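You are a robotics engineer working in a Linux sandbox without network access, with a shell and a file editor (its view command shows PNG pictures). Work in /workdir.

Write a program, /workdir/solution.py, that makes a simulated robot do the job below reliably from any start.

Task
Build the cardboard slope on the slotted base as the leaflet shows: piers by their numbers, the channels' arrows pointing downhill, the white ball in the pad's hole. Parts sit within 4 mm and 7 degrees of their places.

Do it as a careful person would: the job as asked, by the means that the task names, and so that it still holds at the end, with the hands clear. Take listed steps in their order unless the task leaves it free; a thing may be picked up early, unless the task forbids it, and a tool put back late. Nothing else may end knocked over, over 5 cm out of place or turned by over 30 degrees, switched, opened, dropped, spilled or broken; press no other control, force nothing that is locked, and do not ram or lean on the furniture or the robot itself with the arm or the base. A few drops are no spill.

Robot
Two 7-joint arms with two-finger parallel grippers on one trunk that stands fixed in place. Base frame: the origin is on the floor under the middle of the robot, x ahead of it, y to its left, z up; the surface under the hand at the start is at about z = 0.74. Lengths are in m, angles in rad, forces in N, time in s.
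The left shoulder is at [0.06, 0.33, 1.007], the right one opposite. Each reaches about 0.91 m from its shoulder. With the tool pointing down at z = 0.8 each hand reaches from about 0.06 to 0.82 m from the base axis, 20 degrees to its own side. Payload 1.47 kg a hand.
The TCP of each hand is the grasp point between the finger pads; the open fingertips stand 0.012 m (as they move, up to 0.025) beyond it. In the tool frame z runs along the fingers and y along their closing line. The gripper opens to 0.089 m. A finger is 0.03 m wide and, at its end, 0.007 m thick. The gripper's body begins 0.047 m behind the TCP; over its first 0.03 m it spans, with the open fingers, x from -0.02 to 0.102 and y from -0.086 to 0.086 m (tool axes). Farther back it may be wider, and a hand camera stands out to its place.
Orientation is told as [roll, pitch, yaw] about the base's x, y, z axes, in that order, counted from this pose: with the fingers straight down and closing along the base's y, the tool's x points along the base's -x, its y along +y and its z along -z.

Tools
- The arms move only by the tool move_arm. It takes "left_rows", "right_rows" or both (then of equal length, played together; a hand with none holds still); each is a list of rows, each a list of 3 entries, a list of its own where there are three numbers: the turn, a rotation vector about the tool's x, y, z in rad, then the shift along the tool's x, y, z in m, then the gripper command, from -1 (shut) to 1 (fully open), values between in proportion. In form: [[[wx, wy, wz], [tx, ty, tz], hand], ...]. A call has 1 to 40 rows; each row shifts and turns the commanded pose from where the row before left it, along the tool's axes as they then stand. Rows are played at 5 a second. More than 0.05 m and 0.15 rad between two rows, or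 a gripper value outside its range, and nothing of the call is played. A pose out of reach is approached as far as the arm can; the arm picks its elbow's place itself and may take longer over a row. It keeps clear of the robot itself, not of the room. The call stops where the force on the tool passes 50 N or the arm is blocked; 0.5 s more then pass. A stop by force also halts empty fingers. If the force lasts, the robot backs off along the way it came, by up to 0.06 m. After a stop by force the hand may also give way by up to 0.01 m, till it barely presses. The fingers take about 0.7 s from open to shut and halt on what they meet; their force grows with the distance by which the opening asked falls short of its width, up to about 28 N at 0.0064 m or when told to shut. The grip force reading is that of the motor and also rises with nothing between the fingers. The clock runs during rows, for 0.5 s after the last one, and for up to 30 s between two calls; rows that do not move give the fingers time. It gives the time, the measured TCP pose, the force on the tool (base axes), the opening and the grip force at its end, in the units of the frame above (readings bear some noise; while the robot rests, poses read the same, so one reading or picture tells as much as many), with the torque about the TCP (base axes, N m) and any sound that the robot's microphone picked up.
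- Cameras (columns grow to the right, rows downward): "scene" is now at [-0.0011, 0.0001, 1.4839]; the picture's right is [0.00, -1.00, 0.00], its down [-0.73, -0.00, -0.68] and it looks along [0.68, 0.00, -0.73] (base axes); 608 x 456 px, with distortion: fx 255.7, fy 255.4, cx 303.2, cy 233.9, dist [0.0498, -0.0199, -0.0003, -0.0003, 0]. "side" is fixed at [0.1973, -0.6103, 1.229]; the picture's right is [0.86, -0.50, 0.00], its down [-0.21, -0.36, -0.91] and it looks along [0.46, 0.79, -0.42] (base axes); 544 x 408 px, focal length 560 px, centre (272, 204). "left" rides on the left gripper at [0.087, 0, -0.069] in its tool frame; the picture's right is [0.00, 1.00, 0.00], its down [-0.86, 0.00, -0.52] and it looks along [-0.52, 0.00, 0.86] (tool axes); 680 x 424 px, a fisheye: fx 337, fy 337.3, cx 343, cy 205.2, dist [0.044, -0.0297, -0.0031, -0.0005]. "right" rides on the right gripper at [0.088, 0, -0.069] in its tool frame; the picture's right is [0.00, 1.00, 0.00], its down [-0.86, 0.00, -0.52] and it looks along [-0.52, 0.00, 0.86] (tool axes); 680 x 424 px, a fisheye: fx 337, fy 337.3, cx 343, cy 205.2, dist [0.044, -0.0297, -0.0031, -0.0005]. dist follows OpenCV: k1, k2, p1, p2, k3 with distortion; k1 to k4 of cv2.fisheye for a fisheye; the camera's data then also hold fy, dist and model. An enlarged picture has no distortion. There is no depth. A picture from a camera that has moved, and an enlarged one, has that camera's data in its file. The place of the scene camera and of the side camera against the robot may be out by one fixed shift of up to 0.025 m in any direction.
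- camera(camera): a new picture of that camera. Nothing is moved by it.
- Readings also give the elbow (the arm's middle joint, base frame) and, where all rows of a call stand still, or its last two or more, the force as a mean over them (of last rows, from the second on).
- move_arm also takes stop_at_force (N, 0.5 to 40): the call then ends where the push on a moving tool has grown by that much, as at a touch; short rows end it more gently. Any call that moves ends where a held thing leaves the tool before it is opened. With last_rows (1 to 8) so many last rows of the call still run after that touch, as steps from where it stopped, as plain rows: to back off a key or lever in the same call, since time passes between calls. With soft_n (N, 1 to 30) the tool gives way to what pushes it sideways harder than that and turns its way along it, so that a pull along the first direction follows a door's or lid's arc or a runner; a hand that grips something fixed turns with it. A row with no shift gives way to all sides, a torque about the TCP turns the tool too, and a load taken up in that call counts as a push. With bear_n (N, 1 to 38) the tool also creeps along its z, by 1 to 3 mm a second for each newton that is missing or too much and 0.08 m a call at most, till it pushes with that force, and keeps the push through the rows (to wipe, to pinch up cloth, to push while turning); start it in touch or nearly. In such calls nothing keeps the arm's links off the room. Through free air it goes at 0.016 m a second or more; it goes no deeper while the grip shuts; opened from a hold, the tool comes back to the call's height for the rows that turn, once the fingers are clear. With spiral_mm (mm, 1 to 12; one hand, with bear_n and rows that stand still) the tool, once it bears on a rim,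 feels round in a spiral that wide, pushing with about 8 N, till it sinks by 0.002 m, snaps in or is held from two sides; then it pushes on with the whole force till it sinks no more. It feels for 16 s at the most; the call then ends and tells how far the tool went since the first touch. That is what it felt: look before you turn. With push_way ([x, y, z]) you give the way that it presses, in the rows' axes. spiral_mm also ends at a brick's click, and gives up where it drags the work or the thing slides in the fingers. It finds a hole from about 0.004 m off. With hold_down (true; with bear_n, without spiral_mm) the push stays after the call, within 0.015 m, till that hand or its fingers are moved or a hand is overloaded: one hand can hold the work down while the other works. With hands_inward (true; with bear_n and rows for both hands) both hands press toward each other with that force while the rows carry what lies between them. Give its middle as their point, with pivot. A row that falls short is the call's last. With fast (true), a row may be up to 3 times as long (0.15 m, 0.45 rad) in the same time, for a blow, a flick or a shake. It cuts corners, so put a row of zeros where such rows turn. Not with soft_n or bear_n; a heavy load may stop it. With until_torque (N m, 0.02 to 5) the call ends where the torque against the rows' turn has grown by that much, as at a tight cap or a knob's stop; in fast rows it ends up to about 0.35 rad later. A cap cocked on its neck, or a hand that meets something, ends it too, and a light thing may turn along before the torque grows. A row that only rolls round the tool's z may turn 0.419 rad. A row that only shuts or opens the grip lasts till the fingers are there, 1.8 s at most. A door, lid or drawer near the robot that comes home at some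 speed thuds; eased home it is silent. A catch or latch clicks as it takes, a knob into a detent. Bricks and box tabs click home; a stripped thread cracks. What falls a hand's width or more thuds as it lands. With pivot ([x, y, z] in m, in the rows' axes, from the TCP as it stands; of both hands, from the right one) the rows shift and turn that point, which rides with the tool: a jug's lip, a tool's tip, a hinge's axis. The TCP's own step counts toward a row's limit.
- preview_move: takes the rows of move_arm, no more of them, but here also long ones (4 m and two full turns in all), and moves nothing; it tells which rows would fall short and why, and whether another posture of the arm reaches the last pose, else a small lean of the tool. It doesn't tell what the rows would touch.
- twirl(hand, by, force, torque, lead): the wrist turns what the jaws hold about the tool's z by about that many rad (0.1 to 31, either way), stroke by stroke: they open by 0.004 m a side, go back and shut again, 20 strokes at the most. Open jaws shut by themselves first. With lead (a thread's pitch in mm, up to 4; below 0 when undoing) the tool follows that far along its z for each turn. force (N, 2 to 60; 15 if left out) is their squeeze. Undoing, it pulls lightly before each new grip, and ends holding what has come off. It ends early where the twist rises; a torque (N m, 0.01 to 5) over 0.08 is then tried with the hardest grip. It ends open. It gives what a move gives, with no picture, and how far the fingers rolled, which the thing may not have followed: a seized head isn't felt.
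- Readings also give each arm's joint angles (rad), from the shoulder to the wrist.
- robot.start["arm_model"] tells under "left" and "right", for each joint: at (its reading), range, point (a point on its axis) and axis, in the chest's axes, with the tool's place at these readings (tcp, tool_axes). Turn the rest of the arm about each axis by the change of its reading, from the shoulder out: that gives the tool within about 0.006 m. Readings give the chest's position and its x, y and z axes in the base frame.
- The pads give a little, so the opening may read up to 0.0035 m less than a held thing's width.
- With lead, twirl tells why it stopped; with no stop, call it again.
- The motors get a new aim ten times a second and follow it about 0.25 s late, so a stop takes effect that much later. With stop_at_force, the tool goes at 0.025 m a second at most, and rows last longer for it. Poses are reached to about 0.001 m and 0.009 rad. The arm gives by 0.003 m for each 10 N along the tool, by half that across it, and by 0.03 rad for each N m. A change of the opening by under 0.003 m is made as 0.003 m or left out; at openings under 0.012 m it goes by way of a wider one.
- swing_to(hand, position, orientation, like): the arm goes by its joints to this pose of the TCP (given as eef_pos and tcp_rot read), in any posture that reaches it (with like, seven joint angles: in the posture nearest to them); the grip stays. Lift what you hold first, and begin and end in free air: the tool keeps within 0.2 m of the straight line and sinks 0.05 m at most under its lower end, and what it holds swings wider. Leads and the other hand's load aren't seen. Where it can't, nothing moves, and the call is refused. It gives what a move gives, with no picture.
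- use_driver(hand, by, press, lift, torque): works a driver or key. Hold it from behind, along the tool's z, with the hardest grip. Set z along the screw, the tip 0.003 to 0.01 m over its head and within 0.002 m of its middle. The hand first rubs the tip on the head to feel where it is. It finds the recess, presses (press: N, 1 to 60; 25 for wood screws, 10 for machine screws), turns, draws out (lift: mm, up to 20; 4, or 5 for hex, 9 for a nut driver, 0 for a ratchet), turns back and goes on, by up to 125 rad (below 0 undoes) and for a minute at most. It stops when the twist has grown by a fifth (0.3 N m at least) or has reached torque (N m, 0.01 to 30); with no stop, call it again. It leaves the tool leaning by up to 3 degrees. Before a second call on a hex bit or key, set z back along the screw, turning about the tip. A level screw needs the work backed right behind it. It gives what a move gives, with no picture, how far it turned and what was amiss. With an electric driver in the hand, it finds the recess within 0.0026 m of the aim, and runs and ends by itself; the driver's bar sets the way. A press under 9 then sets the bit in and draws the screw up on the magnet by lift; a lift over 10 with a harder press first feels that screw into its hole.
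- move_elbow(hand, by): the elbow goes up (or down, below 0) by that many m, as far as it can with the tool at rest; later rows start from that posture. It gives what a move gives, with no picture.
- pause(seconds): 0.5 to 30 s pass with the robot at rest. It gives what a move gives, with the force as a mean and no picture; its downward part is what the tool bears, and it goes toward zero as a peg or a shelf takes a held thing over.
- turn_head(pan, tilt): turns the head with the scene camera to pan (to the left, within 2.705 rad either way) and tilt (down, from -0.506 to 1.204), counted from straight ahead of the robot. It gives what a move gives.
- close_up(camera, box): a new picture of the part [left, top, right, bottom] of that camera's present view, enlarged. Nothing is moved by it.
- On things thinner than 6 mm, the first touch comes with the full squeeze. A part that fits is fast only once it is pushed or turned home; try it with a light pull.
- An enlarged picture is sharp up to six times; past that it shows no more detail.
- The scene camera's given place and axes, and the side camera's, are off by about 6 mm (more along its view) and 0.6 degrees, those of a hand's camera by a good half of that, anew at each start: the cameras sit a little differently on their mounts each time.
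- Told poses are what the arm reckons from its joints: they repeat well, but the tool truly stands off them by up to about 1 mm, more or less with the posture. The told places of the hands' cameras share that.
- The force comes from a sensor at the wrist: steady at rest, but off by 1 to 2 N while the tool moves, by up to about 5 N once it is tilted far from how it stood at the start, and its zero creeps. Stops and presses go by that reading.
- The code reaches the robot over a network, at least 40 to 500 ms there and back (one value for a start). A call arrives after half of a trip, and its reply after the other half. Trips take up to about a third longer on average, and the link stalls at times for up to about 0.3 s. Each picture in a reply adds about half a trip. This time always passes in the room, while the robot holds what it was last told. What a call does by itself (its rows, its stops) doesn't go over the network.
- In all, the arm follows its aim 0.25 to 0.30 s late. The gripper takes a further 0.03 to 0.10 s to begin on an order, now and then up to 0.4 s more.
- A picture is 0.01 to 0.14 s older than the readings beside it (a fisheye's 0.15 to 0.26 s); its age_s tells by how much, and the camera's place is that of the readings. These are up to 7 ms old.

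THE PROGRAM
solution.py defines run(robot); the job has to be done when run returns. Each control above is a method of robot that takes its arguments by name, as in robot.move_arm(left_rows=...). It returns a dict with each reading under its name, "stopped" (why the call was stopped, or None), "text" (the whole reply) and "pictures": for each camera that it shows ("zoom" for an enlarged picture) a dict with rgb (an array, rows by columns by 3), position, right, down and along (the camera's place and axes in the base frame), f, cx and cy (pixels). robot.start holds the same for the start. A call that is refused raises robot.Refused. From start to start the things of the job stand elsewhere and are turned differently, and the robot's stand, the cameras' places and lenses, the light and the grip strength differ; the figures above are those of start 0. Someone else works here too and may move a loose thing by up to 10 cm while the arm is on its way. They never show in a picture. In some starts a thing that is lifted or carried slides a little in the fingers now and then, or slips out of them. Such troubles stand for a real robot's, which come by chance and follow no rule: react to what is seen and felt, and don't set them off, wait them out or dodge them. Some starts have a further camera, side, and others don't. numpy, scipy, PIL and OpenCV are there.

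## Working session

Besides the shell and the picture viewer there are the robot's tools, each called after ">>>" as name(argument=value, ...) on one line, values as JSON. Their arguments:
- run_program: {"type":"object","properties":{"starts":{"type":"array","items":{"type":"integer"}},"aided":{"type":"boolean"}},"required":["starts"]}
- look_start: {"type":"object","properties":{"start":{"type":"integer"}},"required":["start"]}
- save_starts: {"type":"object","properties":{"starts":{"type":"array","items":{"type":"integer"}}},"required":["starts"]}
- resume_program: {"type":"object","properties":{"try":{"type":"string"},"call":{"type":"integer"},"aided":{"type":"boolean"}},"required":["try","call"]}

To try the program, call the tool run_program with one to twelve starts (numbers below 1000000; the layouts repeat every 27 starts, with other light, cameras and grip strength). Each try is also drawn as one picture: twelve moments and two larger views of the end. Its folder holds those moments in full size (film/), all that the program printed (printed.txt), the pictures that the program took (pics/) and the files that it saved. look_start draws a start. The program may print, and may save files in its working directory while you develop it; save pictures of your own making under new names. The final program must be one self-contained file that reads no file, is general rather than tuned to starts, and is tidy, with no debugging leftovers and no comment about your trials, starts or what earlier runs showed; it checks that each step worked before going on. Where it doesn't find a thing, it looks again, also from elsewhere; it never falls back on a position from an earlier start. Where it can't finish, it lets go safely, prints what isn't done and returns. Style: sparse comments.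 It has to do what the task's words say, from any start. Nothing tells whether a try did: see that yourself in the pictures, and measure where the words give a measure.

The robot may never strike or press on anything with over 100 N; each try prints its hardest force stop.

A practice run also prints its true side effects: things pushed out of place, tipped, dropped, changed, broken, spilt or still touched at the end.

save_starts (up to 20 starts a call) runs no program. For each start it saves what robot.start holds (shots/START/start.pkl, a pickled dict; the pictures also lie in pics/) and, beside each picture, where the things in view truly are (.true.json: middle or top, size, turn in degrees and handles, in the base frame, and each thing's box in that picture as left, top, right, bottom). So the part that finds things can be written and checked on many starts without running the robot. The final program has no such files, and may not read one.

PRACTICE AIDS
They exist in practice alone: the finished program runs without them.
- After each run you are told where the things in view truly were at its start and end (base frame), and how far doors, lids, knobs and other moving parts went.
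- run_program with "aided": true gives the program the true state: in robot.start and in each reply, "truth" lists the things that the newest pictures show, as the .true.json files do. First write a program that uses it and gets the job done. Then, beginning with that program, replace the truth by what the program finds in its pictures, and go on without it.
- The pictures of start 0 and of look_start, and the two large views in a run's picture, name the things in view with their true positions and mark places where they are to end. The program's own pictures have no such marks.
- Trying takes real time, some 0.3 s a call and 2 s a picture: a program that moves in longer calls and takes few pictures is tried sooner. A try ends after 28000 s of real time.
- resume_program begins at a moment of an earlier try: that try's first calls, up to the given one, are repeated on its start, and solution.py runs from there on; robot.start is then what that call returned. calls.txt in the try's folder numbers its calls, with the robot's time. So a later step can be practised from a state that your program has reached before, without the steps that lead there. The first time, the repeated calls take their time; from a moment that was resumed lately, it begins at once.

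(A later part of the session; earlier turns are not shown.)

View /workdir/runs/048_start123/film.png

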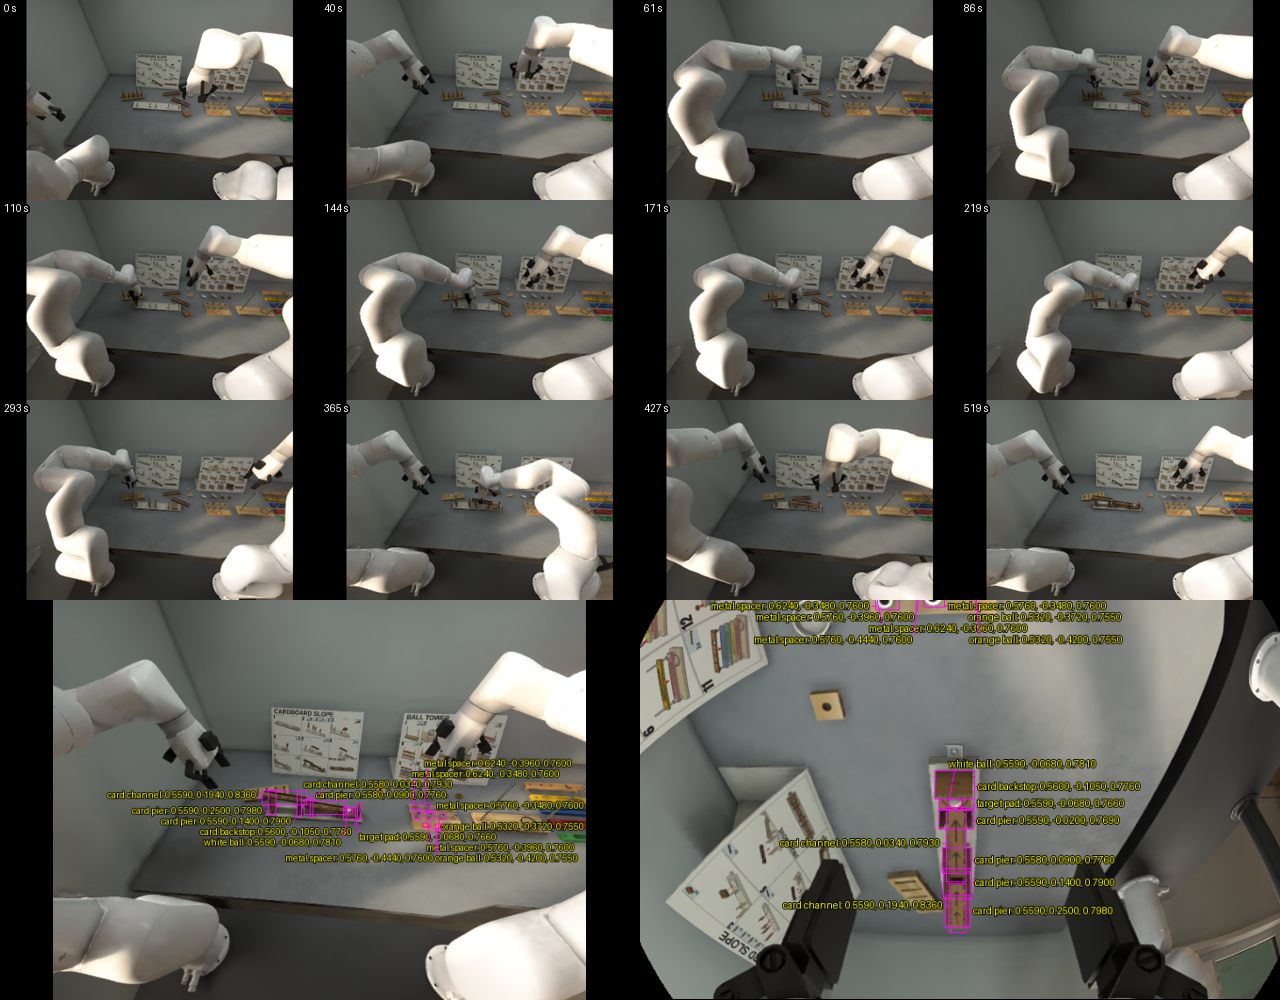

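View /workdir/runs/048_start131/film.png

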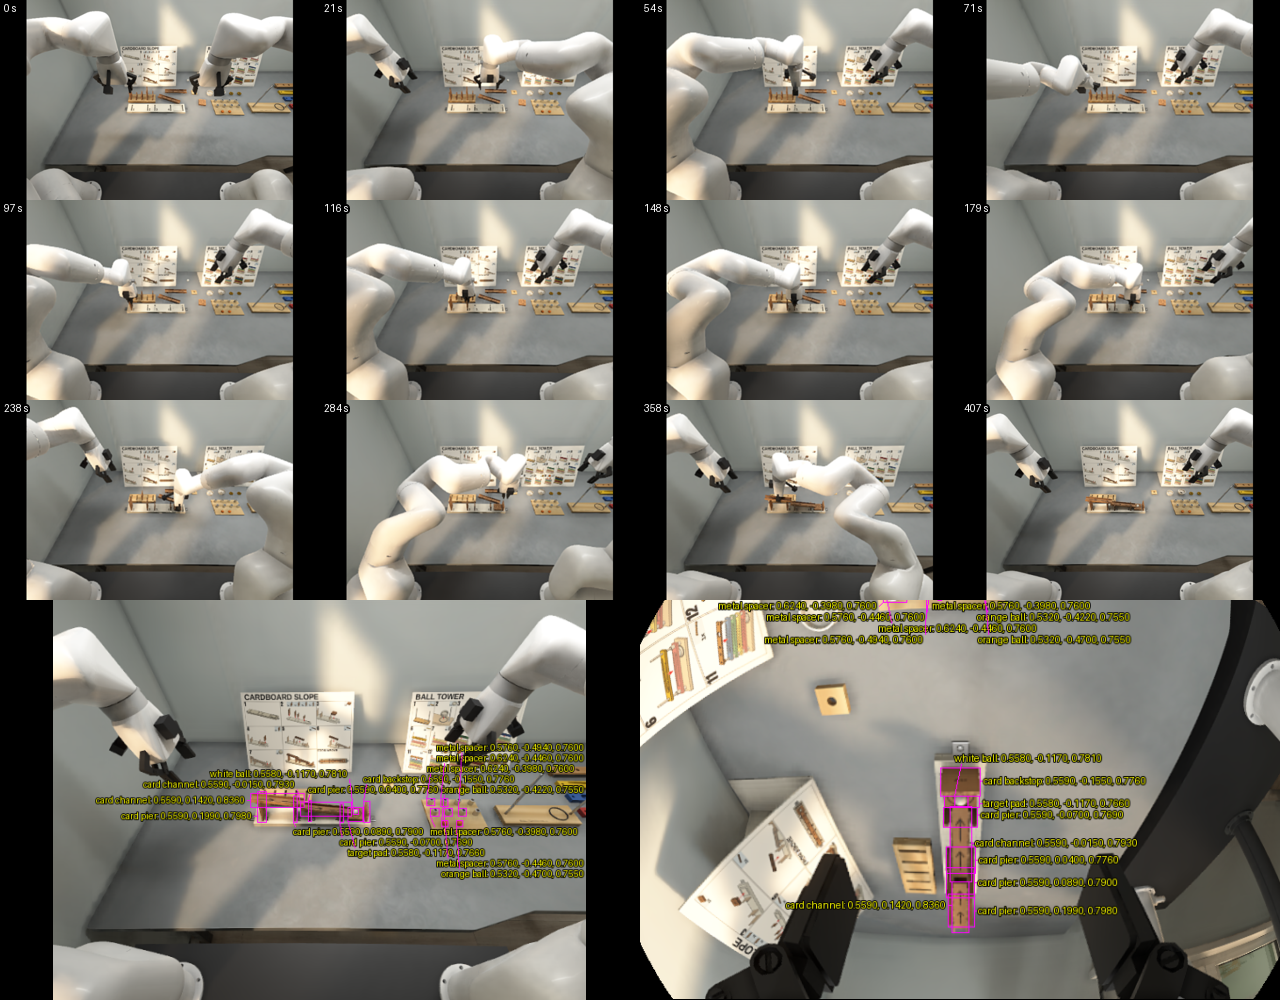

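```bash
cd /workdir; ls runs/048_start131; grep -i "thud\|sound" -l runs/048_*/calls.txt; head -5 runs/048_start123/calls.txt | cut -c1-200
```

```text
calls.txt
film
film.png
pics
printed.txt
solution.py
1 1.1 s move_arm
2 2.6 s move_arm
3 4.6 s swing_to
4 11.2 s swing_to
5 11.5 s camera
```

```bash
cd /workdir && cmp solution.py final_v2.py && echo same && python -m py_compile solution.py && echo compiles && wc -l solution.py
```

```text
same
compiles
1797 solution.py
```

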